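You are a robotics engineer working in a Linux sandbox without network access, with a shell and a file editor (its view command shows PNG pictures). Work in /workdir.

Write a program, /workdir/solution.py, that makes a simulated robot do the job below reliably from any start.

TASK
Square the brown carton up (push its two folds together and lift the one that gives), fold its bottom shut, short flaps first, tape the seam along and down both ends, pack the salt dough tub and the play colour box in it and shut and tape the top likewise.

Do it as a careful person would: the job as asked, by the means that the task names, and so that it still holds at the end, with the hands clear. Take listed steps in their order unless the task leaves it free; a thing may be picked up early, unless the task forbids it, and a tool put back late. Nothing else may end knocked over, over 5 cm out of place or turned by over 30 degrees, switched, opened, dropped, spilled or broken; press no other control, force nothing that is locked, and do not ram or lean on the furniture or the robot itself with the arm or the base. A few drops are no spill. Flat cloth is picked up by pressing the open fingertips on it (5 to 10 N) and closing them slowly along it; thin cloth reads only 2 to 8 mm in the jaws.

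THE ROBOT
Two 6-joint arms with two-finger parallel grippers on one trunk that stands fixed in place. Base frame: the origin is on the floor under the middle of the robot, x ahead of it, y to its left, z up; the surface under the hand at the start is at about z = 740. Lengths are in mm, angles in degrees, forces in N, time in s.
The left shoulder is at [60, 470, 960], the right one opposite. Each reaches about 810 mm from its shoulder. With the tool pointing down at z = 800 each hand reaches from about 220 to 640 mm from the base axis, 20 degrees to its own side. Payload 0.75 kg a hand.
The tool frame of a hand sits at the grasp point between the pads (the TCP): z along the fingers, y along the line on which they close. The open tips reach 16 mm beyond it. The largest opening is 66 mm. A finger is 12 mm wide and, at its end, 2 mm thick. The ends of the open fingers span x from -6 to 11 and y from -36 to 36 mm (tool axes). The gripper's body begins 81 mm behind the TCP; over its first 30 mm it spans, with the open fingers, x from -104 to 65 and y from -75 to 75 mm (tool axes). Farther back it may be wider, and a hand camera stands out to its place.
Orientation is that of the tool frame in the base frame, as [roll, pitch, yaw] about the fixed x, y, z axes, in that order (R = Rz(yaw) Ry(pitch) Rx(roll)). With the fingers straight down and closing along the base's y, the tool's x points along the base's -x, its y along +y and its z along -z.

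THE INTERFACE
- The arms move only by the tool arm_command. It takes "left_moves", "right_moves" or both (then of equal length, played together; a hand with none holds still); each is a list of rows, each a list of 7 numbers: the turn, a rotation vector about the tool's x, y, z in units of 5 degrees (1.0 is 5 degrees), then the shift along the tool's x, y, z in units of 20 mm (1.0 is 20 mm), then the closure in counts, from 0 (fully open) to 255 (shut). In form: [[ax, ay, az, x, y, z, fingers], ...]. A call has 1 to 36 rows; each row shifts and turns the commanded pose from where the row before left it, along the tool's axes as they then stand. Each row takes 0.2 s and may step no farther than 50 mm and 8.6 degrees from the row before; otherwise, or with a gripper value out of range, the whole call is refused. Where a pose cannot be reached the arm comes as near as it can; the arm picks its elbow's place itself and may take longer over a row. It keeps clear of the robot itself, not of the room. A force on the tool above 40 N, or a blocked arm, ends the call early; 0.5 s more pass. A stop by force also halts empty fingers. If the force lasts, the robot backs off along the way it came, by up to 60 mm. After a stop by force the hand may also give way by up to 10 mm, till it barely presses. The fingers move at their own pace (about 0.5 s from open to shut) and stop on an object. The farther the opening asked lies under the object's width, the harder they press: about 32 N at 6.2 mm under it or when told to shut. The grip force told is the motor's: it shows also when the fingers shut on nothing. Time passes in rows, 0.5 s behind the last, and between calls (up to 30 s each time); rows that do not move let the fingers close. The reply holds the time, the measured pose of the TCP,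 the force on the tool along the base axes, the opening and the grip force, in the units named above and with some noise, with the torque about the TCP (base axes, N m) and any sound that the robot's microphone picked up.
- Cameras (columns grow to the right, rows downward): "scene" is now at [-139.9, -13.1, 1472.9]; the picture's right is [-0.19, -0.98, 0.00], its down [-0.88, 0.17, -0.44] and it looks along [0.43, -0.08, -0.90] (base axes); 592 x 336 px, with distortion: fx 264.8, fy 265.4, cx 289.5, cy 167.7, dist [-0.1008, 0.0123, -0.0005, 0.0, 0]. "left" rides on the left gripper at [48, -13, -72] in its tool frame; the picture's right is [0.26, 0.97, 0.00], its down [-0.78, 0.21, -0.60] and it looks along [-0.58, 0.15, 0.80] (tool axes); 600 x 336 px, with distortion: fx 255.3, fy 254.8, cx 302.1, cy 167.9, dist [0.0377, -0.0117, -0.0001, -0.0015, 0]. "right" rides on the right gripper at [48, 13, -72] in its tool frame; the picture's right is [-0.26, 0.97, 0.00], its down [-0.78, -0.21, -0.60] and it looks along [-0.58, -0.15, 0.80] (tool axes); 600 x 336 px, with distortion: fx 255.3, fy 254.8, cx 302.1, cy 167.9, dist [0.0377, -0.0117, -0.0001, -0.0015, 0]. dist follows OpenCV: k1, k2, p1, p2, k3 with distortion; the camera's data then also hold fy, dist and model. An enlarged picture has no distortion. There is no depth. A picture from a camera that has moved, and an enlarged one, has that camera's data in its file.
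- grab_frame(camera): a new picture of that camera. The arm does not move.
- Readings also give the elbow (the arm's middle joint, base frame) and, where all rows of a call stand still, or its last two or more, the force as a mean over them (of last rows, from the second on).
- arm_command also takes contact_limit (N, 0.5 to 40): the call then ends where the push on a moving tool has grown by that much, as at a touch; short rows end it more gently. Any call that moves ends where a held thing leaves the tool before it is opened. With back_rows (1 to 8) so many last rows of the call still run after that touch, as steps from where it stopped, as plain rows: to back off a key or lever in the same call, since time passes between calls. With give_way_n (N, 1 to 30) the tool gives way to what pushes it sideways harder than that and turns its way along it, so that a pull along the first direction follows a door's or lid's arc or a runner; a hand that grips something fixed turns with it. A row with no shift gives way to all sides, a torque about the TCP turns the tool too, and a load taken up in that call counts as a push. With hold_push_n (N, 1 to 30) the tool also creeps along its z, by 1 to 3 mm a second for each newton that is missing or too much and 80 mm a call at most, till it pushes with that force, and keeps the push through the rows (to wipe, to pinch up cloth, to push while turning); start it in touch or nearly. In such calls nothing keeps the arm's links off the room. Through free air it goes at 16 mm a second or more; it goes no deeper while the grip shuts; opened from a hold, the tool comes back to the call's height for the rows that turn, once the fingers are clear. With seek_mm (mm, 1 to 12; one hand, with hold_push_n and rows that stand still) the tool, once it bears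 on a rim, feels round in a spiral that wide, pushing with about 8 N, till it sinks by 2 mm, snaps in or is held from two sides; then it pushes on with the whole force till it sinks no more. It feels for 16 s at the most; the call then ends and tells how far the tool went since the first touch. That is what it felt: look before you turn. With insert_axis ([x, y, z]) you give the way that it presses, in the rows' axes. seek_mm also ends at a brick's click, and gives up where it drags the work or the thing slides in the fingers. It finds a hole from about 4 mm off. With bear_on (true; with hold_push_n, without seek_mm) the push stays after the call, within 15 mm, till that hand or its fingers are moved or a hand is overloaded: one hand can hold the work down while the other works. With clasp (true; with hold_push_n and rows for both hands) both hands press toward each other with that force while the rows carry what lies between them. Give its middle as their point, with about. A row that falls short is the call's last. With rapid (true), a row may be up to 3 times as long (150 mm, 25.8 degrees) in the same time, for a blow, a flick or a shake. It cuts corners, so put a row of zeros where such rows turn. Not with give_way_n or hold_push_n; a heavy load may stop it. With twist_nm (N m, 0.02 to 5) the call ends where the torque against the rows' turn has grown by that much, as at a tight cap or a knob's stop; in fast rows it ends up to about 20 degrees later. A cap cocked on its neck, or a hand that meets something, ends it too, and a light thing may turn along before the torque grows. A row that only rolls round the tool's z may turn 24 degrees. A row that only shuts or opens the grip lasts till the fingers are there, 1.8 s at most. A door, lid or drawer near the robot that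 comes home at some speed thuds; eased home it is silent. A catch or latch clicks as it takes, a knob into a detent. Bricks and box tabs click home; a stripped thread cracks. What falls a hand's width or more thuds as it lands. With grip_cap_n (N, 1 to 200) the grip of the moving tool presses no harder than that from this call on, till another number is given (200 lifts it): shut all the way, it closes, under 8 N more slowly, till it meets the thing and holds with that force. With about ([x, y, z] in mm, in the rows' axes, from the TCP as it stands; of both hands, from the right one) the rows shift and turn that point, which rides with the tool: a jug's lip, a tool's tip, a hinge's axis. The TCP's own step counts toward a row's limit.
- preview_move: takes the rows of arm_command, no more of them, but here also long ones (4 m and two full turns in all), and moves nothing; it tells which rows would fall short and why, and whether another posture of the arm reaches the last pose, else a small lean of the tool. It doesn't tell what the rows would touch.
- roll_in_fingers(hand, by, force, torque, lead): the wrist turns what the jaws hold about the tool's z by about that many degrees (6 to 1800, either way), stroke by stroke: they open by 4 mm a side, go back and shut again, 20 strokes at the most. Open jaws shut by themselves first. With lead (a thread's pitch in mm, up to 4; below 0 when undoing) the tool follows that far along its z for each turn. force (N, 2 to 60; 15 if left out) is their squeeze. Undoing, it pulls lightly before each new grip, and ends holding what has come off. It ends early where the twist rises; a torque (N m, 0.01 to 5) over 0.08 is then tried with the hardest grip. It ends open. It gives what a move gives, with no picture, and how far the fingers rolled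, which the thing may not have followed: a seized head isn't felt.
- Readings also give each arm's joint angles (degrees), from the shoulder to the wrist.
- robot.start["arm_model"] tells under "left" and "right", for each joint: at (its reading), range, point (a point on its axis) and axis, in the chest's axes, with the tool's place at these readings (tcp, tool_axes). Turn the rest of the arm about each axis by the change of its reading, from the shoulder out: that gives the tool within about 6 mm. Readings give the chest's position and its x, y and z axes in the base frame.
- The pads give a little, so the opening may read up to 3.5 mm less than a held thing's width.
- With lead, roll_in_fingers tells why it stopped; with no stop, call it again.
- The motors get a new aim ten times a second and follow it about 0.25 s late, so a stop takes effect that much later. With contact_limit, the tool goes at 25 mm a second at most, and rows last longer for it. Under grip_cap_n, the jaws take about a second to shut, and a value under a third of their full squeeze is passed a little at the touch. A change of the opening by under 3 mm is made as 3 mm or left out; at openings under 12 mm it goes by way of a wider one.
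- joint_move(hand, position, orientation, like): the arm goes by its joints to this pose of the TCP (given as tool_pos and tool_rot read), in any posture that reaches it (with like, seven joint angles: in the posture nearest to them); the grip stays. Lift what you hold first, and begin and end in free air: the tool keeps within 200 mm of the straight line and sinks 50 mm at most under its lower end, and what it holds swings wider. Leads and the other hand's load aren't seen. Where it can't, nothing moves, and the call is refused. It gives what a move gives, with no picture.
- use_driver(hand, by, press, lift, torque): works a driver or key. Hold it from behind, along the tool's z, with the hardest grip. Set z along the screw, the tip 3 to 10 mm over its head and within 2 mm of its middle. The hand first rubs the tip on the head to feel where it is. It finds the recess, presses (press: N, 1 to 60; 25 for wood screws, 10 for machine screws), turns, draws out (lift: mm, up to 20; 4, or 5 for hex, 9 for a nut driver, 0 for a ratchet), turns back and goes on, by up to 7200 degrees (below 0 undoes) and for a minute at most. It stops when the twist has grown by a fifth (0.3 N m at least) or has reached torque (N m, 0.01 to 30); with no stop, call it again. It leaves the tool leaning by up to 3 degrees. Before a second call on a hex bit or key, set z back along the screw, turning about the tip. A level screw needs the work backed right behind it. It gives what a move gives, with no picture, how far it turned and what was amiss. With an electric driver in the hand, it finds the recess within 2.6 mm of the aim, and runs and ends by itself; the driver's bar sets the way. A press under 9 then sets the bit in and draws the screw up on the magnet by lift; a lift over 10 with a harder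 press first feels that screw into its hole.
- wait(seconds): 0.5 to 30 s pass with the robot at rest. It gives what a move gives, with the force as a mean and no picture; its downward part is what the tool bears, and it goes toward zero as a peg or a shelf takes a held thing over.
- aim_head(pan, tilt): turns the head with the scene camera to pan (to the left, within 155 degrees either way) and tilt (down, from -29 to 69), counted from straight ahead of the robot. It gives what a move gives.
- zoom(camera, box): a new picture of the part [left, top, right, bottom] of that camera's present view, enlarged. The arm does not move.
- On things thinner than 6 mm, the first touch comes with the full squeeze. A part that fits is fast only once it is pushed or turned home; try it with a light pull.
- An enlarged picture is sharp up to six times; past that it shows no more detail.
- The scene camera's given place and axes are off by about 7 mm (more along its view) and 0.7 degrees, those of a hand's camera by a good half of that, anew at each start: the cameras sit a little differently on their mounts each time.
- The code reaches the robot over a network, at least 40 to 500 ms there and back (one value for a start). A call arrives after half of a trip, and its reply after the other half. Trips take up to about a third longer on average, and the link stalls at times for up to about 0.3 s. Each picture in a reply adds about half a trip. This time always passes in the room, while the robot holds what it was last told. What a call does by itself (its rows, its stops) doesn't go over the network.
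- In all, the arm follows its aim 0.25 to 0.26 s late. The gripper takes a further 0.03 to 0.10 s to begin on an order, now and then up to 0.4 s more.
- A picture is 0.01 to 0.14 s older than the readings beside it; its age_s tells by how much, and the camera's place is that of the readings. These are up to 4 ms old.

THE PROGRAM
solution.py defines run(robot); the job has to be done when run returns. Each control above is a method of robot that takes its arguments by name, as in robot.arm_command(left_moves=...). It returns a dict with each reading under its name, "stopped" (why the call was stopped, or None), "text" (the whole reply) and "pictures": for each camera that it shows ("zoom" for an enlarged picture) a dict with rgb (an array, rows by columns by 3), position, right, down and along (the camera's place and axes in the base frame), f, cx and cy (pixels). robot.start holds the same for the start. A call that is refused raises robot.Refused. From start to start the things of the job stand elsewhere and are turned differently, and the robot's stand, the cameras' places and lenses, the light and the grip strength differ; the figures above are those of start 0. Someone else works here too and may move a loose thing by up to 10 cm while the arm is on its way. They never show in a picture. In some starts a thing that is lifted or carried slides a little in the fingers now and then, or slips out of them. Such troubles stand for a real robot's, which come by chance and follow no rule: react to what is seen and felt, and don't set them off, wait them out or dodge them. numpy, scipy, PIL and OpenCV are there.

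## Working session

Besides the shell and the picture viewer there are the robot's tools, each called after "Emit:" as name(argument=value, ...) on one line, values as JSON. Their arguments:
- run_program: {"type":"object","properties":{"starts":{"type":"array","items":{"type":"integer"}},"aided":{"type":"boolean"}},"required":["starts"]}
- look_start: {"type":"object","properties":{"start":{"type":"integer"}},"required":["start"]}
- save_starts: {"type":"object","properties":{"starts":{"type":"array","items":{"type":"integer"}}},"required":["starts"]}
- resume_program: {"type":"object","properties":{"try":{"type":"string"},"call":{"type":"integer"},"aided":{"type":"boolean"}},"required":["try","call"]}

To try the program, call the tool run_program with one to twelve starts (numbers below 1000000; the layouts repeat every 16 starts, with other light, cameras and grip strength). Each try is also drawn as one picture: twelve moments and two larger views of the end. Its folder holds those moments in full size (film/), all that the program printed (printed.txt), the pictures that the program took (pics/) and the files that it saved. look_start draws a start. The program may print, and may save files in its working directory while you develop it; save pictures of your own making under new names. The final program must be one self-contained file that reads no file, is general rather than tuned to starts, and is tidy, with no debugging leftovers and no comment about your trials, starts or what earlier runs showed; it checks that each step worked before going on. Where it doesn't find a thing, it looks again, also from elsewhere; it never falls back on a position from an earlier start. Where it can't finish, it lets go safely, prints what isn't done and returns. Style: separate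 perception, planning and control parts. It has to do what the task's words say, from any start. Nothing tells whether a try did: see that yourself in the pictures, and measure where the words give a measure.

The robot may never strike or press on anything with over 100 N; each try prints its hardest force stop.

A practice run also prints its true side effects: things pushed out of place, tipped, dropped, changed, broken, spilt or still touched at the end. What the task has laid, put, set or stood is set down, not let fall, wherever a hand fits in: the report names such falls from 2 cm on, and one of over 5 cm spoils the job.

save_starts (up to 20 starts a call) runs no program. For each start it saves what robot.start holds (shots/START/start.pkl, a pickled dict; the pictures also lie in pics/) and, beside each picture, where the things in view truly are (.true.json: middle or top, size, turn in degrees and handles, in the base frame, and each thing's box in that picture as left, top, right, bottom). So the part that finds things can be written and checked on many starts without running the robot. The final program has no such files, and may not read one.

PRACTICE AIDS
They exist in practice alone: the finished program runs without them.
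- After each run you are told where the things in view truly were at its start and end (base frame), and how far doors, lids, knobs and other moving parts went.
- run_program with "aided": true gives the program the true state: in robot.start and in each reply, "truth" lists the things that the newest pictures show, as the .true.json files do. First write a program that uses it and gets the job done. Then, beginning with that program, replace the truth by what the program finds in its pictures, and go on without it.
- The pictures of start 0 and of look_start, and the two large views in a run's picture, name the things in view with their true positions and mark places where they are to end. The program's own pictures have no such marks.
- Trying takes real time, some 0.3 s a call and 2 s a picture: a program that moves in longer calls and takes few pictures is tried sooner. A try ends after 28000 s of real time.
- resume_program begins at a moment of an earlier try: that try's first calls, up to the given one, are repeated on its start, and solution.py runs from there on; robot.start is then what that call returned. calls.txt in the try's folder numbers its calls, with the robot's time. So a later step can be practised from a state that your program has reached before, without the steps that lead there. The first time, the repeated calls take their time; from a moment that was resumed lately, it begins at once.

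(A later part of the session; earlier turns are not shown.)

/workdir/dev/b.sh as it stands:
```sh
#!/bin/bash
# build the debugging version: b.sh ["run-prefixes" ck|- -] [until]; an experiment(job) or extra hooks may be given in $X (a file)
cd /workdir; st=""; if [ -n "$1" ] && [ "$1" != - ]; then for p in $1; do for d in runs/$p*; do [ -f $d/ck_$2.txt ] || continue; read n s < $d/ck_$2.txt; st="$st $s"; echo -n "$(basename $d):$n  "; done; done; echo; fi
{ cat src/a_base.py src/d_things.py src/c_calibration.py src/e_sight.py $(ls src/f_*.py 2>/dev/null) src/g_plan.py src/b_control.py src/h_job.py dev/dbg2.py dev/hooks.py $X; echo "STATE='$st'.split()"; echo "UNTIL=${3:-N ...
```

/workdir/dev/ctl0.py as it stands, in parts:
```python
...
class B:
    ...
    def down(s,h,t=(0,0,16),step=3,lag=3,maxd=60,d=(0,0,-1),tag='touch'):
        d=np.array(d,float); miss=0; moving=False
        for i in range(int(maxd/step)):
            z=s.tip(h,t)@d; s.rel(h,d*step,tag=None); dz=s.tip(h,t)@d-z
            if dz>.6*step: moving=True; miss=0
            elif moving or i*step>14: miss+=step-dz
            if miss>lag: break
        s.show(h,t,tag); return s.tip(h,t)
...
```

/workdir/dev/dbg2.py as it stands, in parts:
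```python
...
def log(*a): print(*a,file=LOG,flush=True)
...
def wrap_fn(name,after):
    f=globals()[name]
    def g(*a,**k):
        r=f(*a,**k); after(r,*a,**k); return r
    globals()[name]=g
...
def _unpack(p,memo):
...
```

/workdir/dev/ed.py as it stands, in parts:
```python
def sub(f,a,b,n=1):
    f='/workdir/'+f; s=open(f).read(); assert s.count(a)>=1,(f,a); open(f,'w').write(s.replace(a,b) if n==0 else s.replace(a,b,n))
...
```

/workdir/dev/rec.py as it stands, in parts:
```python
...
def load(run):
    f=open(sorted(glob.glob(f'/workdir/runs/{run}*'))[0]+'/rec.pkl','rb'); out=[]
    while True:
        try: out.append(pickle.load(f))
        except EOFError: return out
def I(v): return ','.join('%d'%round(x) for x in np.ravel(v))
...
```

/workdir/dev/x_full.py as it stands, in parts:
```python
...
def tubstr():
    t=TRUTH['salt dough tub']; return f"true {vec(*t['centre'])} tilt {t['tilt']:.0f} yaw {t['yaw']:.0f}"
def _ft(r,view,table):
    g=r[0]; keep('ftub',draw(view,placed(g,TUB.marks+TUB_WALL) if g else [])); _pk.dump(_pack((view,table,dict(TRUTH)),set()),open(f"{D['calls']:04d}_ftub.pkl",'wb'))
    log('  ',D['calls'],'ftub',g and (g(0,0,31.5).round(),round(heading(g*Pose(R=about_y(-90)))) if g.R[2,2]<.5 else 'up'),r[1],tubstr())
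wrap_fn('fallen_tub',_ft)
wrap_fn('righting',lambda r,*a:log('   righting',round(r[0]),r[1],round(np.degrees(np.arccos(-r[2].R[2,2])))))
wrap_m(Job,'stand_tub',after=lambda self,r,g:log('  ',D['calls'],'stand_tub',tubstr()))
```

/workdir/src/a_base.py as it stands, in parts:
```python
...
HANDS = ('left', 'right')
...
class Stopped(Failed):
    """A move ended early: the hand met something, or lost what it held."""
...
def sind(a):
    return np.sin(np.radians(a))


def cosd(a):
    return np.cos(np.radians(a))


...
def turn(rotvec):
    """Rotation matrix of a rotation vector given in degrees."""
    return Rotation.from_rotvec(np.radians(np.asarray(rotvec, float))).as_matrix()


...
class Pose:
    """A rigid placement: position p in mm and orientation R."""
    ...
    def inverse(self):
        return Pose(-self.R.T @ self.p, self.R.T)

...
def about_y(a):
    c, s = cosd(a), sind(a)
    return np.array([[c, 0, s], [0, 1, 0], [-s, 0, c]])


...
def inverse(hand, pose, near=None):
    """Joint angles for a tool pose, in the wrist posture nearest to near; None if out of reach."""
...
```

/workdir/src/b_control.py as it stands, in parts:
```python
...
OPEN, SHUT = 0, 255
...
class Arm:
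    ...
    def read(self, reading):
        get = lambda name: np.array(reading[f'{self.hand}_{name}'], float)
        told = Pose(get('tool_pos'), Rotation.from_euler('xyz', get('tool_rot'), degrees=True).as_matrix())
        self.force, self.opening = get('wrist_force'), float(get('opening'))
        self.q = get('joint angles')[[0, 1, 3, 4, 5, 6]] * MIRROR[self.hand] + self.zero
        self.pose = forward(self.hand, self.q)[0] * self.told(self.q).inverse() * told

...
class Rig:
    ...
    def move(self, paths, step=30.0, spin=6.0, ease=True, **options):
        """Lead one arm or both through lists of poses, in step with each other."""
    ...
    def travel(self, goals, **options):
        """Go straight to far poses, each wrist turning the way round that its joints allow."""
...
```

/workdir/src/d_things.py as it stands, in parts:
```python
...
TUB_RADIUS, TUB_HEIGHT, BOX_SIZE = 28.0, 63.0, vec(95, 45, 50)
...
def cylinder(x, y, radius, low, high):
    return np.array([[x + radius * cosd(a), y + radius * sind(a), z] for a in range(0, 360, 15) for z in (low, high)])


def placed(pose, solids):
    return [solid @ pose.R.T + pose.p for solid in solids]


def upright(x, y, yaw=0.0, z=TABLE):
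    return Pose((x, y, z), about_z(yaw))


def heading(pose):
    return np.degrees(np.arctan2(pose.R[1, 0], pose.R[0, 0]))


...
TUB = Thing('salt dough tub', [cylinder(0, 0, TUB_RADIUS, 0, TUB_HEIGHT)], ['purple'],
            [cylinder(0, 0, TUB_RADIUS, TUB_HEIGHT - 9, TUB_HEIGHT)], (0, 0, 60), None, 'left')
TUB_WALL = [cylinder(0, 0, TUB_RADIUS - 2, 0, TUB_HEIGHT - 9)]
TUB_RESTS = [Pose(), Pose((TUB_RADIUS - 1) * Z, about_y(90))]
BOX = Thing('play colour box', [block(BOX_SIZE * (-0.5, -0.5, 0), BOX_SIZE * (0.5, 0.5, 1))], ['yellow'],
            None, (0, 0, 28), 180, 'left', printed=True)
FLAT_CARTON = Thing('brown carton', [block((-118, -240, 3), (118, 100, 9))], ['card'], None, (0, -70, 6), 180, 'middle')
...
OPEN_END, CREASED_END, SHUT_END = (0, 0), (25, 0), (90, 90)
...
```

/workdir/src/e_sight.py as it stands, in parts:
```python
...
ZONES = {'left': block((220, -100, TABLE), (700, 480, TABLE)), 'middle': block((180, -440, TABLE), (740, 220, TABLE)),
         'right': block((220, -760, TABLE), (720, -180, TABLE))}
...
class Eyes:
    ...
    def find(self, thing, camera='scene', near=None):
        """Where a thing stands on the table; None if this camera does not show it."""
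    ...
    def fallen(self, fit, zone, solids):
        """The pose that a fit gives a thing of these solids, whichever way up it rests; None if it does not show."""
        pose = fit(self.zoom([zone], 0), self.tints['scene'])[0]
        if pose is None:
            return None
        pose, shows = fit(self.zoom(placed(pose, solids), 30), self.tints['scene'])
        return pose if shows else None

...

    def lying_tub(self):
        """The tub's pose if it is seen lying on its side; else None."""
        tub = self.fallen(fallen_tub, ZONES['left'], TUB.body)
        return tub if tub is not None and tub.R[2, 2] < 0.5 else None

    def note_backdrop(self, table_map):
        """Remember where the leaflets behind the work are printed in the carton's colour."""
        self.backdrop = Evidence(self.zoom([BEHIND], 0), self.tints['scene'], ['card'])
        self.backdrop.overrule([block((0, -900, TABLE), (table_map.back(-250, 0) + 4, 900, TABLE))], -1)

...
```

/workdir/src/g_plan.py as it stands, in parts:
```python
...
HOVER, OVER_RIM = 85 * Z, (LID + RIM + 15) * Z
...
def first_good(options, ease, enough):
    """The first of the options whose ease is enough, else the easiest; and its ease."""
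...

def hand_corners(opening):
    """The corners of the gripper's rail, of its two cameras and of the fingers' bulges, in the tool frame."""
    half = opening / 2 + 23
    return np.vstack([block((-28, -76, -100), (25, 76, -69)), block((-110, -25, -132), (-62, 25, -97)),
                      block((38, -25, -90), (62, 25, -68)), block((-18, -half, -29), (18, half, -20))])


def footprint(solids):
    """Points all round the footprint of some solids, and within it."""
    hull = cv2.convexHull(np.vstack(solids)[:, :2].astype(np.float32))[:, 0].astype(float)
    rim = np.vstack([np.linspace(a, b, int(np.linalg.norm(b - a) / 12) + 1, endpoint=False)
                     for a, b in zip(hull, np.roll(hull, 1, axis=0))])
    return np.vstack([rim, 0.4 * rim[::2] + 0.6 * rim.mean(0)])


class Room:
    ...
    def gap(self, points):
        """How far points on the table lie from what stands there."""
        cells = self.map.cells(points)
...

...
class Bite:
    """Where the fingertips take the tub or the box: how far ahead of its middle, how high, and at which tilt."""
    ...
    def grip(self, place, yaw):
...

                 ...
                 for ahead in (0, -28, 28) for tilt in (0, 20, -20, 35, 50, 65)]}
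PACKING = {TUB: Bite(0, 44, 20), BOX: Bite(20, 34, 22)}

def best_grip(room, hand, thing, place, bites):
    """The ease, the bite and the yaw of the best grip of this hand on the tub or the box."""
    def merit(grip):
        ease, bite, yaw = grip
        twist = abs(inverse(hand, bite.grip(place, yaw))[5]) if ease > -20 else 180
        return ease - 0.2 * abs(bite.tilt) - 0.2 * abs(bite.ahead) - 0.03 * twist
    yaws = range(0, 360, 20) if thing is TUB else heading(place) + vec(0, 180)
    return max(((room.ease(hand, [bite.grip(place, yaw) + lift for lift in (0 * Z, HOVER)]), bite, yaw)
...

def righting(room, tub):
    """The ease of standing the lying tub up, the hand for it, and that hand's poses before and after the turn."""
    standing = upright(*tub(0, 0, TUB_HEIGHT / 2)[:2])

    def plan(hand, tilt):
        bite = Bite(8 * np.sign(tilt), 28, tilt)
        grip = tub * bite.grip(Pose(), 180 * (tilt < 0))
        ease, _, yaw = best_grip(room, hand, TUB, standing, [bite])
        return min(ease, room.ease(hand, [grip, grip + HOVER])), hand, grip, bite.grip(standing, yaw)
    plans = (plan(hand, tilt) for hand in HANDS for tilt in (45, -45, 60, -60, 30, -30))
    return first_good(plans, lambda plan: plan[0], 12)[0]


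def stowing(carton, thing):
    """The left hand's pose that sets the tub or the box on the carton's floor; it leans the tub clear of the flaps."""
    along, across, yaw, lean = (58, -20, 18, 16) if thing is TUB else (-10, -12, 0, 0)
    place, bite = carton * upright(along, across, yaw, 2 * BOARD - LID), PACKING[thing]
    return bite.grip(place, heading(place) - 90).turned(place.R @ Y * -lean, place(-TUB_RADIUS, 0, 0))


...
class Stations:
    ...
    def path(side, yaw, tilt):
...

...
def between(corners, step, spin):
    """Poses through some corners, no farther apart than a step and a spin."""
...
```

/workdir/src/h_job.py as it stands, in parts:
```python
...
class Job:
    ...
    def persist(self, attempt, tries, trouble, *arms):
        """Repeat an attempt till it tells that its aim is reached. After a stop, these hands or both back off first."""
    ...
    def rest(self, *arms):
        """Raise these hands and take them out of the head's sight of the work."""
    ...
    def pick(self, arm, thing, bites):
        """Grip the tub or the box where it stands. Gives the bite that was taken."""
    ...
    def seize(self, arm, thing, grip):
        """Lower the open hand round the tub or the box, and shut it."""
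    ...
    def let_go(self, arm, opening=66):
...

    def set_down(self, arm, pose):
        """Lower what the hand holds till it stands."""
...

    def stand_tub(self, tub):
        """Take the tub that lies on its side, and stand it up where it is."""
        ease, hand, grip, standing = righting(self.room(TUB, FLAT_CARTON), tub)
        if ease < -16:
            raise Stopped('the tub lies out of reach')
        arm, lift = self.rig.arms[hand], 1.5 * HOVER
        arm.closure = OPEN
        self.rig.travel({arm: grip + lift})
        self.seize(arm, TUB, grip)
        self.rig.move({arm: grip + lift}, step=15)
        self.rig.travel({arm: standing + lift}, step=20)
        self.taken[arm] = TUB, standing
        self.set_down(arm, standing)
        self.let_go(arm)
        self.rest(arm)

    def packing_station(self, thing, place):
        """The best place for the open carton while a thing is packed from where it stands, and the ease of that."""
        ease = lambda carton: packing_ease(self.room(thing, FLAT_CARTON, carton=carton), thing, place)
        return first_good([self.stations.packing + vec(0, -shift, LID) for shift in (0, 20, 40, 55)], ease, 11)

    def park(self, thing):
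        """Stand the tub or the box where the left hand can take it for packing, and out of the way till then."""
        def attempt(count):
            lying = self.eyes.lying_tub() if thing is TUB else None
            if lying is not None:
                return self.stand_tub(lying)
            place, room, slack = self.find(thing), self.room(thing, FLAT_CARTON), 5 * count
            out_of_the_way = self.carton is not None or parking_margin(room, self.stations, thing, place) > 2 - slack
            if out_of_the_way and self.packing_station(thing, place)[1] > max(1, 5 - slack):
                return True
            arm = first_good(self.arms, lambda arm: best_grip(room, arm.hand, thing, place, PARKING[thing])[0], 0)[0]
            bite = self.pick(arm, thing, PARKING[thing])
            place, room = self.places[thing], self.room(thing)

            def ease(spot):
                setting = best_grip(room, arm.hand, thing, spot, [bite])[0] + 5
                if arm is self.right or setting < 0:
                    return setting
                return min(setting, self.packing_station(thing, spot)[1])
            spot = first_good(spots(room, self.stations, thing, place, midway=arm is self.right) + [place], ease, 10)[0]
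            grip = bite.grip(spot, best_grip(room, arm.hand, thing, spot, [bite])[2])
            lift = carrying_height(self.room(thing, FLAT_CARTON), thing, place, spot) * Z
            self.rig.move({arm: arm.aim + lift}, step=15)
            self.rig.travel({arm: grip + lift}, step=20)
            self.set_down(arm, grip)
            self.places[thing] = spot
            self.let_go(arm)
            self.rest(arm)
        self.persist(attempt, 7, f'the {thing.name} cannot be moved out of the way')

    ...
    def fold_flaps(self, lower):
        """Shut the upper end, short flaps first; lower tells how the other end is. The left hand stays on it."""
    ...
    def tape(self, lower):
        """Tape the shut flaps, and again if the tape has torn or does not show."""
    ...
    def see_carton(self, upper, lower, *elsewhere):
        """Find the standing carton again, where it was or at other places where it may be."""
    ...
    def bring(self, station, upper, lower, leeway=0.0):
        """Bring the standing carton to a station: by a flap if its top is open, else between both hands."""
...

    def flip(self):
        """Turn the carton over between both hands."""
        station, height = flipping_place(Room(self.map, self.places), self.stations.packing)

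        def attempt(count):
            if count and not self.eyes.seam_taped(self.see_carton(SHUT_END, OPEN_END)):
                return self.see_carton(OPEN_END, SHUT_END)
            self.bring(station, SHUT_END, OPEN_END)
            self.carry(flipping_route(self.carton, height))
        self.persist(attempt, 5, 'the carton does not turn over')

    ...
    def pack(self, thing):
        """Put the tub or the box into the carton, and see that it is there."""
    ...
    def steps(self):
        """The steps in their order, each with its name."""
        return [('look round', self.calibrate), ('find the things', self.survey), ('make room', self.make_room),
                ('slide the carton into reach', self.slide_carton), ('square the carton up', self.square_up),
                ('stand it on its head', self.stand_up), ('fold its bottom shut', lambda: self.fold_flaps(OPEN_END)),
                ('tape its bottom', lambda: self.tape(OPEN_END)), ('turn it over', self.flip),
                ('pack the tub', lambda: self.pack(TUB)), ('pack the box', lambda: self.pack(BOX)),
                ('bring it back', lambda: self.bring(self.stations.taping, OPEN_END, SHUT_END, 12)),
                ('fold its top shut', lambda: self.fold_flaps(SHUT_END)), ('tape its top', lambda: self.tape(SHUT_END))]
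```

```bash
cd /workdir && python3 - <<'E'
import sys; sys.path.insert(0,'dev')
from rec import *
for r in load('155_start264'):
    if 383<=r['n']<=395 or 469<r['n']<476 or 484<=r['n']<=493:
        m=r['arms']['left']; t=r['truth'].get('salt dough tub'); tip=m['p']+m['R'][:,2]*16
        print(r['n'],r['stack'][:1],'tip',I(tip),'z',I(m['R'][:,2]*100),'F',I(m['F']),'o%d'%m['op'],*[k+I(m[k]) for k in ('qa','qm')],t and (I(t['centre']),t['tilt']))
E
```

```text
383 ['stand_tub:1698'] tip 342,278,886 z 66,25,-71 F 1,0,5 o65 qa-60,3,133,60,54,-123 qm-61,3,133,59,54,-122 ('334,279,766', 87)
384 ['seize:1666'] tip 342,278,803 z 66,25,-71 F 1,-1,3 o65 qa-60,18,136,73,47,-144 qm-60,18,136,73,47,-143 ('334,279,766', 87)
385 ['seize:1668'] tip 342,275,759 z 66,25,-71 F -2,3,5 o65 qa-60,28,135,81,45,-155 qm-61,28,134,81,45,-154 ('334,279,766', 87)
386 ['seize:1669'] tip 342,279,758 z 66,24,-71 F 0,-1,2 o65 qa-60,28,135,81,45,-155 qm-60,28,135,82,45,-156 ('334,279,766', 87)
387 ['seize:1671'] tip 342,280,758 z 67,25,-70 F -1,0,4 o51 qa-60,28,135,81,45,-155 qm-60,28,135,82,45,-156 ('333,282,766', 87)
388 ['stand_tub:1700'] tip 342,281,885 z 66,25,-70 F 1,1,-8 o52 qa-60,3,133,60,54,-123 qm-60,3,134,60,54,-124 ('330,281,862', 35)
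389 ['stand_tub:1701'] tip 339,287,894 z -12,70,-70 F -7,5,-2 o52 qa-48,28,92,22,100,28 qm-48,28,92,23,100,27 ('328,312,899', 51)
390 ['set_down:1688'] tip 337,290,780 z -13,71,-70 F -6,5,2 o51 qa-48,41,94,22,85,22 qm-48,41,95,23,85,21 ('326,314,784', 51)
391 ['set_down:1689'] tip 338,290,753 z -12,71,-70 F -4,4,5 o51 qa-48,41,94,22,85,22 qm-47,45,94,23,83,20 ('326,316,771', 78)
392 ['let_go:1683'] tip 339,289,752 z -12,71,-70 F -3,3,3 o65 qa-47,45,94,23,83,20 qm-47,45,94,23,82,20 ('326,317,767', 87)
393 ['rest:1640'] tip 338,289,931 z -12,70,-70 F -2,0,-4 o65 qa-47,25,90,23,105,29 qm-48,24,91,24,104,29 ('326,317,767', 87)
394 ['rest:1641'] tip 330,339,990 z 0,0,-100 F 6,-4,3 o65 qa-26,-10,112,0,78,-26 qm-26,-10,112,0,79,-26 ('326,317,767', 87)
395 ['rest:1643'] tip 330,339,990 z 0,0,-100 F 1,-1,0 o65 qa-26,-10,112,0,78,-26 qm-26,-10,112,0,79,-26 ('326,317,767', 87)
470 ['stand_tub:1698'] tip 333,218,894 z 37,-29,-88 F 0,1,3 o65 qa-44,-5,132,7,25,155 qm-44,-5,132,7,25,155 ('326,212,766', 87)
471 ['stand_tub:1698'] tip 334,208,885 z 37,-33,-87 F 1,-1,4 o65 qa-44,-4,133,4,21,175 qm-45,-4,133,4,21,174 ('326,212,766', 87)
472 ['seize:1666'] tip 332,207,803 z 36,-34,-87 F 0,-2,3 o65 qa-44,10,137,29,3,149 qm-45,10,138,19,3,159 ('326,212,766', 87)
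473 ['seize:1668'] tip 332,206,796 z 36,-34,-87 F -3,1,3 o65 qa-44,20,138,170,7,7 qm-45,12,138,39,1,139 ('326,212,766', 87)
474 ['seize:1671'] tip 332,208,795 z 37,-33,-87 F 2,0,1 o0 qa-45,12,138,39,1,139 qm-45,12,138,59,1,119 ('326,212,766', 87)
475 ['persist:1552'] tip 332,208,795 z 37,-33,-87 F 2,0,1 o0 qa-45,12,138,39,1,139 qm-45,12,138,59,1,119 ('326,212,766', 87)
484 ['stand_tub:1698'] tip 334,218,894 z 38,-28,-88 F 1,0,4 o65 qa-45,-5,132,9,25,151 qm-45,-5,132,9,25,151 ('326,212,766', 87)
485 ['stand_tub:1698'] tip 333,207,886 z 37,-33,-87 F 0,-2,4 o65 qa-45,-4,133,6,21,171 qm-45,-4,133,5,21,171 ('326,212,766', 87)
486 ['seize:1666'] tip 333,207,803 z 37,-33,-87 F 0,-1,2 o65 qa-45,10,137,43,3,134 qm-45,10,137,35,3,141 ('326,212,766', 87)
487 ['seize:1668'] tip 331,208,758 z 37,-32,-87 F -1,2,4 o65 qa-45,20,138,164,8,12 qm-45,20,138,164,7,12 ('326,212,766', 87)
488 ['seize:1669'] tip 337,207,759 z 38,-33,-86 F -3,4,3 o65 qa-45,20,138,164,8,12 qm-45,20,138,164,8,13 ('326,212,766', 87)
489 ['seize:1669'] tip 337,208,759 z 39,-33,-86 F 4,-3,-6 o65 qa-45,20,138,164,8,12 qm-45,20,138,163,8,12 ('326,212,766', 87)
490 ['seize:1669'] tip 334,207,759 z 38,-32,-87 F 5,-3,-7 o65 qa-45,20,138,164,8,12 qm-45,19,138,163,7,14 ('326,212,766', 87)
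491 ['seize:1671'] tip 331,207,759 z 37,-33,-87 F 2,-4,0 o51 qa-45,20,138,164,8,12 qm-45,19,138,164,7,13 ('322,210,766', 87)
492 ['stand_tub:1700'] tip 330,207,790 z 37,-33,-87 F 2,-3,-4 o51 qa-45,-4,133,6,21,171 qm-45,13,138,112,2,65 ('321,211,797', 86)
493 ['persist:1552'] tip 330,207,790 z 37,-33,-87 F 2,-3,-4 o51 qa-45,13,138,112,2,65 qm-45,13,138,112,2,65 ('321,211,797', 86)
```

```bash
cd /workdir && python3 - <<'E'
import sys,glob,os,collections; sys.path.insert(0,'dev')
from rec import *
M=collections.defaultdict(list)
for d in sorted(glob.glob('runs/1[345][0-9]_*')):
    if not os.path.exists(d+'/rec.pkl') or '155_' in d: continue
    best={}
    for r in load(os.path.basename(d)):
        if r['name']!='arm_command' or not r['where']: continue
        w=r['where'].split(':')[0]
        for h in('left','right'):
            q=r['arms'][h]['qa']
            if (w,h) not in best or q[4]<best[w,h][0]: best[w,h]=(round(q[4]),round(q[3]),os.path.basename(d),r['n'])
    for k,v in best.items(): M[k].append(v)
for k,v in sorted(M.items()):
    v=sorted(v)
    if v[0][0]<20: print(k,len(v),[x[0] for x in v[:14]],v[:3])
E
grep -h "out of reach" runs/1[45][0-4,6-9]_*/log.txt | cut -c1-170 | head -20
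```

```text
('attempt', 'left') 75 [2, 5, 5, 6, 6, 6, 6, 6, 6, 6, 6, 6, 7, 7] [(2, -28, '148_start209', 102), (5, -49, '143_start115', 104), (5, -48, '154_start307', 100)]
('back_off', 'left') 34 [18, 18, 18, 21, 23, 25, 31, 32, 35, 36, 36, 37, 42, 47] [(18, -4, '153_start307', 467), (18, -3, '148_start211', 468), (18, 29, '150_start254', 87)]
('clasp', 'left') 66 [17, 19, 20, 20, 21, 22, 23, 23, 25, 25, 25, 27, 28, 28] [(17, -8, '149_start236', 367), (19, -5, '138_start12', 330), (20, -4, '142_start108', 332)]
('let_go', 'left') 81 [13, 13, 13, 16, 18, 22, 23, 23, 23, 23, 23, 23, 25, 25] [(13, -5, '153_start307', 466), (13, -4, '148_start211', 467), (13, 39, '150_start254', 86)]
('pick', 'left') 76 [10, 10, 10, 11, 11, 11, 11, 11, 12, 12, 13, 13, 13, 13] [(10, -5, '141_start18', 455), (10, 17, '142_start108', 392), (10, 18, '149_start231', 465)]
('set_down', 'left') 75 [18, 25, 25, 25, 25, 25, 25, 26, 26, 26, 26, 29, 29, 30] [(18, 34, '150_start250', 100), (25, -12, '141_start37', 88), (25, -12, '143_start117', 85)]
   77 BACK OFF ('pick:1538', ('the play colour box stands out of reach',))
   82 BACK OFF ('pick:1538', ('the play colour box stands out of reach',))
   87 BACK OFF ('pick:1538', ('the play colour box stands out of reach',))
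   92 BACK OFF ('pick:1538', ('the play colour box stands out of reach',))
   97 BACK OFF ('pick:1538', ('the play colour box stands out of reach',))
   102 BACK OFF ('pick:1538', ('the play colour box stands out of reach',))
   ! 396 let_go:1563 left hand out of reach, approached as far as the arm can: row 1 (row 1: the arm can't take that pose from this posture; short by 0
```

```bash
cd /workdir && python3 - <<'E'
import sys; sys.path.insert(0,'dev')
from ed import *
between('src/g_plan.py','def righting(room, tub):','def stowing(','')
sub('src/g_plan.py','''PACKING = {TUB''','''RIGHTING = [Bite(8 * sind(tilt), TUB_RADIUS - 8 * cosd(tilt), tilt) for tilt in (0, 20, -20, 35, 50)]
PACKING = {TUB''')
sub('src/g_plan.py','''        twist = abs(inverse(hand, bite.grip(place, yaw))[5]) if ease > -20 else 180
        return ease - 0.2 * abs(bite.tilt) - 0.2 * abs(bite.ahead) - 0.03 * twist
''','''        roll, bend, twist = inverse(hand, bite.grip(place, yaw))[3:] if ease > -20 else (0, 0, 180)
        straightness = max(0, 9 - bend * cosd(roll / 2))
        return ease - 0.2 * abs(bite.tilt) - 0.2 * abs(bite.ahead) - 0.03 * abs(twist) - 3 * straightness
''')
sub('src/d_things.py','''TUB_WALL = [cylinder(0, 0, TUB_RADIUS - 2, 0, TUB_HEIGHT - 9)]
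TUB_RESTS = [Pose(), Pose((TUB_RADIUS - 1) * Z, about_y(90))]
''','''LYING_TUB, TUB_NECK, TUB_WALL = copy(TUB), 47 * Z, [cylinder(0, 0, TUB_RADIUS - 2, 0, TUB_HEIGHT - 9)]
TUB_RESTS = [Pose(), Pose((TUB_RADIUS - 1) * Z, turn(90 * X))]
''')
between('src/e_sight.py','    def lying_tub(self):','    def note_backdrop(','''    def lying_tub(self):
        """If the tub is seen lying on its side, the place under its neck, with x along it; else None."""
        tub = self.fallen(fallen_tub, ZONES['left'], TUB.body)
        return None if tub is None or tub.R[2, 2] > 0.5 else upright(*tub(TUB_NECK)[:2], heading(tub) + 90)

''')
between('src/h_job.py','    def stand_tub(self','    def packing_station(self','''    def stand_tub(self, place):
        """Lift the lying tub lightly by its neck, so that it swings upright, and set it down."""
        plans = {arm: best_grip(self.room(TUB, FLAT_CARTON), arm.hand, LYING_TUB, place, RIGHTING) for arm in self.arms}
        arm, ease = first_good(self.arms, lambda arm: plans[arm][0], 0)
        if ease < -16:
            raise Stopped('the tub lies out of reach')
        grip, arm.closure = plans[arm][1].grip(place, plans[arm][2]), OPEN
        self.rig.travel({arm: grip + HOVER})
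        self.seize(arm, TUB, grip)
        self.rig.move({arm: grip + TUB_NECK}, step=8, grip_cap_n=6)
        self.set_down(arm, grip + TUB_NECK - TUB_RADIUS * Z)
        self.let_go(arm)
        self.rest(arm)

''')
s=open('dev/x_full.py').read()
s=s.replace("round(heading(g*Pose(R=about_y(-90))))","round(heading(g)-90)")
s='\n'.join(l for l in s.split('\n') if not l.startswith("wrap_fn('righting'"))
open('dev/x_full.py','w').write(s)
E
cat > dev/x_lay.py <<'E'
def experiment(job):
    rig,arm=job.rig,job.left
    rng=np.random.default_rng(int(job.stamp*10)+SEED)
    for k in range(4):
        job.see_carton(OPEN_END,SHUT_END); job.park(TUB); place=job.find(TUB); log('before',tubstr())
        room=job.room(TUB,FLAT_CARTON)
        for _ in range(1000):
            tilt=rng.choice([45,-45,30,-30]); bite=Bite(8*np.sign(tilt),22,tilt)
            lie=upright(*(place.p[:2]+rng.uniform(-70,70,2)),rng.uniform(0,360))*Pose(-31*X)*Pose(27*Z,about_y(90))
            g=lie*bite.grip(Pose(),180*(tilt<0))
            if room.gap(footprint(placed(lie,TUB.body))).min()>3 and lie.p[0]>room.edge+50 and room.ease('left',[g,g+HOVER])>3 and min(inverse('left',g+z*Z)[4] for z in (0,40,80,130))>15 and best_grip(room,'left',TUB,place,[bite])[0]>0: break
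        else: log('no spot'); return
        job.pick(arm,TUB,[bite]); rig.move({arm:arm.aim+130*Z},step=15,grip_cap_n=200); rig.travel({arm:g+130*Z},step=20); job.set_down(arm,g); job.let_go(arm); job.rest(arm)
        log('== laid',lie(0,0,31.5),round(heading(lie*Pose(R=about_y(-90)))))
    job.pack(TUB)
SEED=0
E
X="dev/x_full.py dev/x_lay.py" dev/b.sh "150_start264 150_start254 154_start307 149_start235" 9
```

```text
150_start264:359  150_start254:405  154_start307:375  149_start235:391  
```

Emit:
resume_program(try="150_start264", call=359, aided=true)

```text
start 264: the program ran to its end; ended at 751 s after 115 calls; force stops 0; side effects: none; picture: runs/156_start264/film.png
truly, at the start (base frame, mm): brown carton middle [483.0, -60.0, 742.0], turned -67.0 degrees; salt dough tub middle [392.0, 213.0, 771.0], turned 165.0 degrees; brown carton inside top [444.0, -77.0, 813.0], turned -67.0 degrees; play colour box middle [493.0, 262.0, 765.0], turned 35.0 degrees; noodle die middle [378.0, 350.0, 747.0], turned 90.0 degrees; brown carton left bottom flap middle [397.0, -63.0, 748.0], turned to 0.0 degrees (shut 90.0, open 0.0); pin cap middle [473.0, 350.0, 749.0], turned 90.0 degrees; brown carton front bottom flap middle [405.0, -93.0, 742.0], turned to 0.0 degrees (shut 90.0, open 0.0); press piston middle [578.0, 345.0, 777.0], turned 90.0 degrees; star die middle [388.0, 440.0, 747.0], turned 90.0 degrees; brown carton left wall middle [471.0, -33.0, 748.0], turned to 2.0 degrees (shut 90.0, open 0.0); lever knob middle [483.0, 440.0, 757.0], turned 90.0 degrees; brown carton left top flap middle [545.0, -2.0, 748.0], turned to 0.0 degrees (shut 90.0, open 0.0); brown carton back bottom flap middle [459.0, -222.0, 751.0],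 turned to 0.0 degrees (shut 90.0, open 0.0); press barrel middle [588.0, 435.0, 775.0], turned 90.0 degrees; brown carton front top flap middle [560.0, -28.0, 742.0], turned to 0.0 degrees (shut 90.0, open 0.0)
truly, at the end (base frame, mm): brown carton middle [421.0, -90.0, 790.0], turned -87.0 degrees; salt dough tub middle [332.0, 247.0, 766.0], turned -19.0 degrees; play colour box middle [493.0, 262.0, 765.0], turned 35.0 degrees; brown carton right top flap middle [355.0, -198.0, 870.0], turned to 0.8 degrees (shut 90.0, open 0.0); noodle die middle [378.0, 350.0, 747.0], turned 90.0 degrees; star die middle [388.0, 440.0, 747.0], turned 90.0 degrees; pin cap middle [473.0, 350.0, 749.0], turned 90.0 degrees; brown carton right wall middle [355.0, -198.0, 790.0], turned to 88.0 degrees (shut 90.0, open 0.0); lever knob middle [483.0, 440.0, 757.0], turned 90.0 degrees; brown carton back top flap middle [279.0, -102.0, 874.0], turned to 1.3 degrees (shut 90.0, open 0.0); red tape gun middle [520.0, -430.0, 769.0], turned -5.0 degrees; press piston middle [578.0, 345.0, 777.0], turned 90.0 degrees; brown carton front top flap middle [421.0, -90.0, 874.0], turned to -0.2 degrees (shut 90.0, open 0.0); brown carton right bottom flap middle [352.0, -163.0, 746.0], turned to 89.8 degrees (shut 90.0, open 0.0); press barrel middle [588.0, 435.0, 775.0], turned 90.0 degrees; brown carton left top flap middle [344.0, 6.0, 870.0], turned to -1.0 degrees (shut 90.0, open 0.0)
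truly, parts that move: brown carton left bottom flap turns from 90 (shut) to 0 (open) degrees: 0 at the start, 0 to 89.8 on the way, 89.8 at the end; brown carton front bottom flap turns from 90 (shut) to 0 (open) degrees: 0 at the start, 0 to 90.2 on the way, 90.2 at the end; brown carton left wall turns from 90 (shut) to 0 (open) degrees: 2 at the start, 2 to 88 on the way, 88 at the end; brown carton left top flap turns from 90 (shut) to 0 (open) degrees: 0 at the start, -1 to 0 on the way, -1 at the end; brown carton back bottom flap turns from 90 (shut) to 0 (open) degrees: 0 at the start, 0 to 0 on the way, 0 at the end; brown carton front top flap turns from 90 (shut) to 0 (open) degrees: 0 at the start, -0.2 to 0 on the way, -0.2 at the end; brown carton right top flap turns from 90 (shut) to 0 (open) degrees: 0.8 at the start, 0.8 to 0.8 on the way, 0.8 at the end; brown carton right wall turns from 90 (shut) to 0 (open) degrees: 88 at the start, 88 to 88 on the way, 88 at the end
```

```bash
cd /workdir && cut -c1-200 runs/156_start264/log.txt | grep -v "fit carton\|see tub"
```

```text
   361 ftub (array([351., 255., 772.]), 'up') True true [341. 256. 771.] tilt 0 yaw 125
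   362 ftub (array([350., 254., 772.]), 'up') True true [341. 256. 771.] tilt 0 yaw 125
before true [341. 256. 771.] tilt 0 yaw 125
== laid [345.7 235.9 767. ] -108
   379 ftub (array([345., 234., 767.]), -106) True true [339. 237. 767.] tilt 87 yaw -24
   380 ftub (array([345., 235., 767.]), -106) True true [339. 237. 767.] tilt 87 yaw -24
   391 stand_tub true [336. 238. 767.] tilt 87 yaw -23
   392 ftub (array([342., 235., 767.]), -104) True true [336. 238. 767.] tilt 87 yaw -23
   393 ftub (array([342., 235., 767.]), -105) True true [336. 238. 767.] tilt 87 yaw -23
   404 stand_tub true [335. 239. 767.] tilt 87 yaw -24
   405 ftub (array([342., 237., 767.]), -105) True true [335. 239. 767.] tilt 87 yaw -24
   406 ftub (array([341., 237., 767.]), -105) True true [335. 239. 767.] tilt 87 yaw -24
   417 stand_tub true [333. 240. 767.] tilt 87 yaw -23
   418 ftub (array([339., 238., 767.]), -105) True true [333. 240. 767.] tilt 87 yaw -23
   419 ftub (array([339., 237., 767.]), -105) True true [333. 240. 767.] tilt 87 yaw -23
   431 stand_tub true [333. 242. 767.] tilt 87 yaw -21
   432 ftub (array([339., 239., 767.]), -104) True true [333. 242. 767.] tilt 87 yaw -21
   433 ftub (array([339., 240., 767.]), -103) True true [333. 242. 767.] tilt 87 yaw -21
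   445 stand_tub true [333. 244. 767.] tilt 87 yaw -21
   446 ftub (array([340., 241., 767.]), -102) True true [333. 244. 767.] tilt 87 yaw -21
   447 ftub (array([339., 241., 767.]), -102) True true [333. 244. 767.] tilt 87 yaw -21
   459 stand_tub true [332. 245. 767.] tilt 87 yaw -21
   460 ftub (array([338., 242., 767.]), -101) True true [332. 245. 767.] tilt 87 yaw -21
   461 ftub (array([338., 242., 767.]), -102) True true [332. 245. 767.] tilt 87 yaw -21
   473 stand_tub true [332. 247. 766.] tilt 87 yaw -19
CRASH Failed('the salt dough tub cannot be moved out of the way') [('experiment', 2656), ('park', 1727), ('persist', 1547)]
   T crash [349 -94 790  93]  t90
```

```bash
cd /workdir && cat > dev/tubrec.py <<'E'
import sys; sys.path.insert(0,'/workdir/dev')
from rec import *
for r in load(sys.argv[1]):
    if int(sys.argv[2])<=r['n']<=int(sys.argv[3]):
        m=r['arms']['left']; t=r['truth'].get('salt dough tub'); tip=m['p']+m['R'][:,2]*16
        print(r['n'],r['stack'][:1],'tip',I(tip),'z',I(m['R'][:,2]*100),'y',I(m['R'][:,1]*100),'F',I(m['F']),'o%.1f'%m['op'],t and (I(t['centre']),t['tilt']))
E
python3 dev/tubrec.py 156_start264 380 404
```

```text
380 ['attempt:1702'] tip 331,340,992 z 0,0,-100 y 0,100,0 F 1,-1,1 o65.5 ('339,237,767', 87)
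381 ['stand_tub:1687'] tip 341,218,846 z 0,0,-100 y 96,-27,0 F -5,6,1 o65.5 ('339,237,767', 87)
382 ['seize:1655'] tip 340,220,804 z 0,0,-100 y 96,-28,0 F 1,0,3 o65.5 ('339,237,767', 87)
383 ['seize:1657'] tip 339,219,759 z 0,0,-100 y 96,-28,0 F 1,0,4 o65.5 ('339,237,767', 87)
384 ['seize:1660'] tip 338,220,758 z 0,0,-100 y 96,-28,0 F -1,2,4 o52.5 ('336,238,766', 87)
385 ['stand_tub:1689'] tip 339,219,806 z 0,0,-100 y 96,-28,0 F 0,0,-6 o52.7 ('337,237,814', 87)
386 ['set_down:1677'] tip 338,220,789 z 0,0,-100 y 96,-27,0 F 1,0,2 o52.7 ('336,238,797', 87)
387 ['set_down:1678'] tip 338,220,760 z 0,0,-100 y 96,-27,0 F 0,1,1 o52.7 ('336,238,769', 87)
388 ['let_go:1672'] tip 339,220,760 z 0,0,-100 y 96,-27,0 F 1,0,2 o65.7 ('336,238,767', 87)
389 ['rest:1629'] tip 338,218,931 z 0,0,-100 y 96,-28,0 F 1,0,-5 o65.7 ('336,238,767', 87)
390 ['rest:1630'] tip 329,339,990 z 0,0,-100 y 0,100,0 F 6,-4,0 o65.7 ('336,238,767', 87)
391 ['rest:1632'] tip 329,340,990 z 0,0,-100 y 0,100,0 F -2,1,-2 o65.7 ('336,238,767', 87)
392 ['attempt:1702'] tip 329,340,990 z 0,0,-100 y 0,100,0 F -2,1,-2 o65.7 ('336,238,767', 87)
393 ['attempt:1702'] tip 329,340,990 z 0,0,-100 y 0,100,0 F -2,1,-2 o65.7 ('336,238,767', 87)
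394 ['stand_tub:1687'] tip 340,220,845 z 0,0,-100 y 97,-25,0 F -5,6,1 o65.7 ('336,238,767', 87)
395 ['seize:1655'] tip 339,221,804 z 0,0,-100 y 97,-26,0 F 1,0,2 o65.7 ('336,238,767', 87)
396 ['seize:1657'] tip 338,221,759 z 0,0,-100 y 97,-26,0 F 1,0,3 o65.7 ('336,238,767', 87)
397 ['seize:1660'] tip 336,223,758 z -1,1,-100 y 96,-26,-1 F -3,3,4 o52.5 ('333,240,766', 87)
398 ['stand_tub:1689'] tip 338,221,805 z 0,0,-100 y 96,-27,0 F 0,1,-8 o52.7 ('336,238,814', 87)
399 ['set_down:1677'] tip 336,223,788 z 0,1,-100 y 96,-26,-1 F 0,2,0 o52.7 ('333,240,796', 87)
400 ['set_down:1678'] tip 337,223,761 z 0,1,-100 y 97,-26,0 F 1,0,2 o52.7 ('334,240,769', 87)
401 ['let_go:1672'] tip 337,222,761 z 0,1,-100 y 97,-26,0 F 1,0,1 o65.7 ('335,239,767', 87)
402 ['rest:1629'] tip 336,221,931 z 0,0,-100 y 96,-27,0 F 0,0,-5 o65.7 ('335,239,767', 87)
403 ['rest:1630'] tip 329,340,990 z -1,0,-100 y 0,100,0 F 4,-4,1 o65.7 ('335,239,767', 87)
404 ['rest:1632'] tip 330,340,990 z 0,0,-100 y 0,100,0 F 0,0,-1 o65.7 ('335,239,767', 87)
```

```bash
cd /workdir && cat > dev/t_right.py <<'E'
import sys,os,glob,pickle,zlib,base64
os.chdir('/tmp')
src=''.join(open('/workdir/'+f).read() for f in 'src/a_base.py src/d_things.py src/c_calibration.py src/e_sight.py src/g_plan.py src/b_control.py src/h_job.py dev/dbg2.py'.split())
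exec(src)
def job_of(d,k):
    n,s=open(f'{d}/ck_{k}.txt').read().split(); return _unpack(pickle.loads(zlib.decompress(base64.b64decode(s)))[0],{})
def bend(hand,pose):
    q=inverse(hand,pose); return -99 if q is None else q[4]*cosd(q[3]/2)
def plans(room,tub,turn_,tilts):
    standing=upright(*tub(0,0,31)[:2]); out=[]
    for hand in ('left',):
        for t0 in tilts:
            for sg in (1,-1):
                grip=tub*Bite(8*sg,32,sg*(90-t0)).grip(Pose(),180*(sg<0))
                e=min(room.ease(hand,[grip,grip+HOVER]),3*(bend(hand,grip)-8))
                if e<-16: continue
                e2=best_grip(room,hand,TUB,standing,[Bite(8*sg,32+(90-turn_)*.3,sg*(turn_-t0))])[0]
                out.append((min(e,e2),t0*sg))
    return max(out,default=(-99,0))
rng=np.random.default_rng(0); R={}
for d in sorted(glob.glob('/workdir/runs/150_*'))[:8]:
    job=job_of(d,9); room=job.room(TUB,FLAT_CARTON); place=job.places[TUB]; n=0
    while n<5:
        lie=upright(*(place.p[:2]+rng.uniform(-70,70,2)),rng.uniform(0,360))*Pose(-31*X)*Pose(27*Z,about_y(90))
        if room.gap(footprint(placed(lie,TUB.body))).min()<3 or lie.p[0]<room.edge+30: continue
        n+=1
        for key in ((90,(20,30,45,60)),(70,(0,15,30,45))): R.setdefault(key,[]).append(plans(room,lie,*key))
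for k,v in R.items(): print(k,[(round(e),t) for e,t in sorted(v)])
E
time python3 dev/t_right.py
```

```text
(90, (20, 30, 45, 60)) [(-99, 0), (-99, 0), (-99, 0), (-99, 0), (-15, 20), (-14, 30), (-8, 30), (-5, 20), (-1, 20), (2, -45), (2, 20), (2, 20), (2, 20), (2, 20), (2, 20), (2, 20), (3, -45), (4, -45), (4, 30), (4, 30), (4, 30), (4, 30), (4, 45), (5, -45), (6, 30), (8, 30), (8, 30), (8, -45), (9, 30), (10, 30), (11, 45), (13, 30), (13, -45), (16, 30), (16, 45), (20, 45), (21, 45), (21, -45), (23, -45), (25, -45)]
(70, (0, 15, 30, 45)) [(-99, 0), (-99, 0), (-99, 0), (-14, 30), (-4, 0), (2, 0), (4, 0), (4, 45), (6, 15), (6, 15), (8, 15), (8, -45), (8, 0), (9, 15), (10, 30), (12, -15), (13, -15), (13, 15), (13, 15), (13, 15), (14, 15), (16, 15), (16, 15), (16, 15), (16, 15), (16, 30), (16, 45), (18, 15), (19, -30), (20, 15), (20, 15), (22, 15), (22, 15), (22, 15), (22, 30), (23, -30), (25, -45), (25, 30), (25, 30), (25, 30)]
real	0m3.080s
user	0m3.124s
sys	0m0.076s
```

```bash
cd /workdir && python3 - <<'E'
import sys; sys.path.insert(0,'dev')
from ed import *
sub('src/g_plan.py','''RIGHTING = [Bite(8 * sind(tilt), TUB_RADIUS - 8 * cosd(tilt), tilt) for tilt in (0, 20, -20, 35, 50)]
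''','')
sub('src/g_plan.py','''        roll, bend, twist = inverse(hand, bite.grip(place, yaw))[3:] if ease > -20 else (0, 0, 180)
        straightness = max(0, 9 - bend * cosd(roll / 2))
        return ease - 0.2 * abs(bite.tilt) - 0.2 * abs(bite.ahead) - 0.03 * abs(twist) - 3 * straightness
''','''        pose = bite.grip(place, yaw)
        twist = abs(inverse(hand, pose)[5]) if ease > -20 else 180
        return ease - 0.2 * abs(bite.tilt) - 0.2 * abs(bite.ahead) - 0.03 * twist + min(0, bend_ease(hand, pose))
''')
sub('src/g_plan.py','''def hand_corners(opening):''','''def bend_ease(hand, pose):
    """How safely the wrist is bent at a pose; where it is all but straight, it has to whirl round."""
    q = inverse(hand, pose)
    return -99.0 if q is None else 3 * (q[4] * cosd(q[3] / 2) - 9)


def hand_corners(opening):''')
sub('src/g_plan.py','def stowing(carton, thing):','''def righting(room, place):
    """The ease of turning the lying tub nearly upright, the hand for it, and that hand's poses before and after."""
    def plan(hand, tilt, side):
        grip = Bite(0, 16, side * tilt).grip(place, heading(place) + 90 * (1 - side))
        bite = Bite(0, 36, side * (tilt - 70))
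        ease, _, yaw = best_grip(room, hand, TUB, place, [bite])
        ease = min(ease, room.ease(hand, [grip, grip + HOVER]), bend_ease(hand, grip))
        return ease, hand, grip, bite.grip(place, yaw)
    plans = (plan(*choice) for choice in product(HANDS, (15, 30, 0, 45), (1, -1)))
    return first_good(plans, lambda plan: plan[0], 12)[0]


def stowing(carton, thing):''')
sub('src/d_things.py','''LYING_TUB, TUB_NECK, TUB_WALL = copy(TUB), 47 * Z, [cyl''','''TUB_WALL = [cyl''')
between('src/e_sight.py','    def lying_tub(self):','    def note_backdrop(','''    def lying_tub(self):
        """If the tub is seen lying on its side, the place under its middle, with x toward its bottom; else None."""
        tub = self.fallen(fallen_tub, ZONES['left'], TUB.body)
        return None if tub is None or tub.R[2, 2] > 0.5 else upright(*tub(0, 0, TUB_HEIGHT / 2)[:2], heading(tub) + 90)

''')
between('src/h_job.py','    def stand_tub(self','    def packing_station(self','''    def stand_tub(self, place):
        """Take the tub that lies on its side, and stand it up where it is."""
        ease, hand, grip, standing = righting(self.room(TUB, FLAT_CARTON), place)
        if ease < -4:
            raise Stopped('the tub lies out of reach')
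        arm, lift = self.rig.arms[hand], 1.5 * HOVER
        arm.closure = OPEN
        self.rig.travel({arm: grip + lift})
        self.seize(arm, TUB, grip)
        self.rig.move({arm: grip + lift}, step=15)
        self.rig.travel({arm: standing + lift}, step=20)
        self.taken[arm] = TUB, standing
        self.set_down(arm, standing)
        self.let_go(arm)
        self.rest(arm)

''')
sub('src/h_job.py','''            lying = self.eyes.lying_tub()''','''            if count == 3 and self.carton is not None:
                self.bring_back()
            lying = self.eyes.lying_tub()''')
sub('src/h_job.py','''        self.persist(attempt, 7, f'the {thing.name} cannot be moved''','''        self.persist(attempt, 8, f'the {thing.name} cannot be moved''')
sub('src/h_job.py','''    def flip(self):''','''    def bring_back(self):
        """Bring the carton, open at the top, to the taping station."""
        self.bring(self.stations.taping, OPEN_END, SHUT_END, 12)

    def flip(self):''')
sub('src/h_job.py','''                ('bring it back', lambda: self.bring(self.stations.taping, OPEN_END, SHUT_END, 12)),
                ('fold its top shut', lambda: self.fold_flaps(SHUT_END)), ('tape its top', lambda: self.tape(SHUT_END))]''','''                ('bring it back', self.bring_back), ('fold its top shut', lambda: self.fold_flaps(SHUT_END)),
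                ('tape its top', lambda: self.tape(SHUT_END))]''')
open('dev/x_full.py','a').write("wrap_fn('righting',lambda r,*a:log('   righting',round(r[0]),r[1],round(np.degrees(np.arccos(-r[2].R[2,2])))))\n")
E
X="dev/x_full.py dev/x_lay.py" dev/b.sh "150_start264 150_start254 154_start307 149_start235" 9
```

```text
150_start264:359  150_start254:405  154_start307:375  149_start235:391  
```

Emit:
resume_program(try="150_start264", call=359, aided=true)

```text
start 264: the program ran to its end; ended at 926 s after 206 calls; force stops 0; side effects: none; picture: runs/157_start264/film.png
truly, at the start (base frame, mm): brown carton middle [483.0, -60.0, 742.0], turned -67.0 degrees; salt dough tub middle [392.0, 213.0, 771.0], turned 165.0 degrees; brown carton inside top [444.0, -77.0, 813.0], turned -67.0 degrees; play colour box middle [493.0, 262.0, 765.0], turned 35.0 degrees; noodle die middle [378.0, 350.0, 747.0], turned 90.0 degrees; brown carton left bottom flap middle [397.0, -63.0, 748.0], turned to 0.0 degrees (shut 90.0, open 0.0); pin cap middle [473.0, 350.0, 749.0], turned 90.0 degrees; brown carton front bottom flap middle [405.0, -93.0, 742.0], turned to 0.0 degrees (shut 90.0, open 0.0); press piston middle [578.0, 345.0, 777.0], turned 90.0 degrees; star die middle [388.0, 440.0, 747.0], turned 90.0 degrees; brown carton left wall middle [471.0, -33.0, 748.0], turned to 2.0 degrees (shut 90.0, open 0.0); lever knob middle [483.0, 440.0, 757.0], turned 90.0 degrees; brown carton left top flap middle [545.0, -2.0, 748.0], turned to 0.0 degrees (shut 90.0, open 0.0); brown carton back bottom flap middle [459.0, -222.0, 751.0], turned to 0.0 degrees (shut 90.0, open 0.0); press barrel middle [588.0, 435.0, 775.0], turned 90.0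 degrees; brown carton front top flap middle [560.0, -28.0, 742.0], turned to 0.0 degrees (shut 90.0, open 0.0)
truly, at the end (base frame, mm): brown carton middle [442.0, 34.0, 790.0], turned -92.0 degrees; salt dough tub middle [388.0, 91.0, 779.0], turned 117.0 degrees; play colour box middle [493.0, 262.0, 765.0], turned 35.0 degrees; brown carton left top flap middle [373.0, 137.0, 870.0], turned to -1.4 degrees (shut 90.0, open 0.0); noodle die middle [378.0, 350.0, 747.0], turned 90.0 degrees; star die middle [388.0, 440.0, 747.0], turned 90.0 degrees; pin cap middle [473.0, 350.0, 749.0], turned 90.0 degrees; brown carton left wall middle [373.0, 136.0, 790.0], turned to 88.0 degrees (shut 90.0, open 0.0); lever knob middle [483.0, 440.0, 757.0], turned 90.0 degrees; red tape gun middle [520.0, -430.0, 769.0], turned -5.0 degrees; brown carton back top flap middle [299.0, 34.0, 874.0], turned to 1.3 degrees (shut 90.0, open 0.0); press piston middle [578.0, 345.0, 777.0], turned 90.0 degrees; brown carton front top flap middle [442.0, 34.0, 874.0], turned to -0.2 degrees (shut 90.0, open 0.0); brown carton left bottom flap middle [373.0, 100.0, 745.0], turned to 89.7 degrees (shut 90.0, open 0.0); brown carton right top flap middle [368.0, -67.0, 870.0], turned to 0.8 degrees (shut 90.0, open 0.0); press barrel middle [588.0, 435.0, 775.0], turned 90.0 degrees
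truly, parts that move: brown carton left bottom flap turns from 90 (shut) to 0 (open) degrees: 0 at the start, 0 to 89.8 on the way, 89.7 at the end; brown carton front bottom flap turns from 90 (shut) to 0 (open) degrees: 0 at the start, 0 to 90.2 on the way, 90.1 at the end; brown carton left wall turns from 90 (shut) to 0 (open) degrees: 2 at the start, 2 to 88 on the way, 88 at the end; brown carton left top flap turns from 90 (shut) to 0 (open) degrees: 0 at the start, -1.4 to 4 on the way, -1.4 at the end; brown carton back bottom flap turns from 90 (shut) to 0 (open) degrees: 0 at the start, 0 to 90 on the way, 90 at the end; brown carton front top flap turns from 90 (shut) to 0 (open) degrees: 0 at the start, -0.2 to 0 on the way, -0.2 at the end; brown carton right top flap turns from 90 (shut) to 0 (open) degrees: 0.8 at the start, 0.8 to 0.8 on the way, 0.8 at the end; brown carton right wall turns from 90 (shut) to 0 (open) degrees: 88 at the start, 88 to 88 on the way, 88 at the end
```

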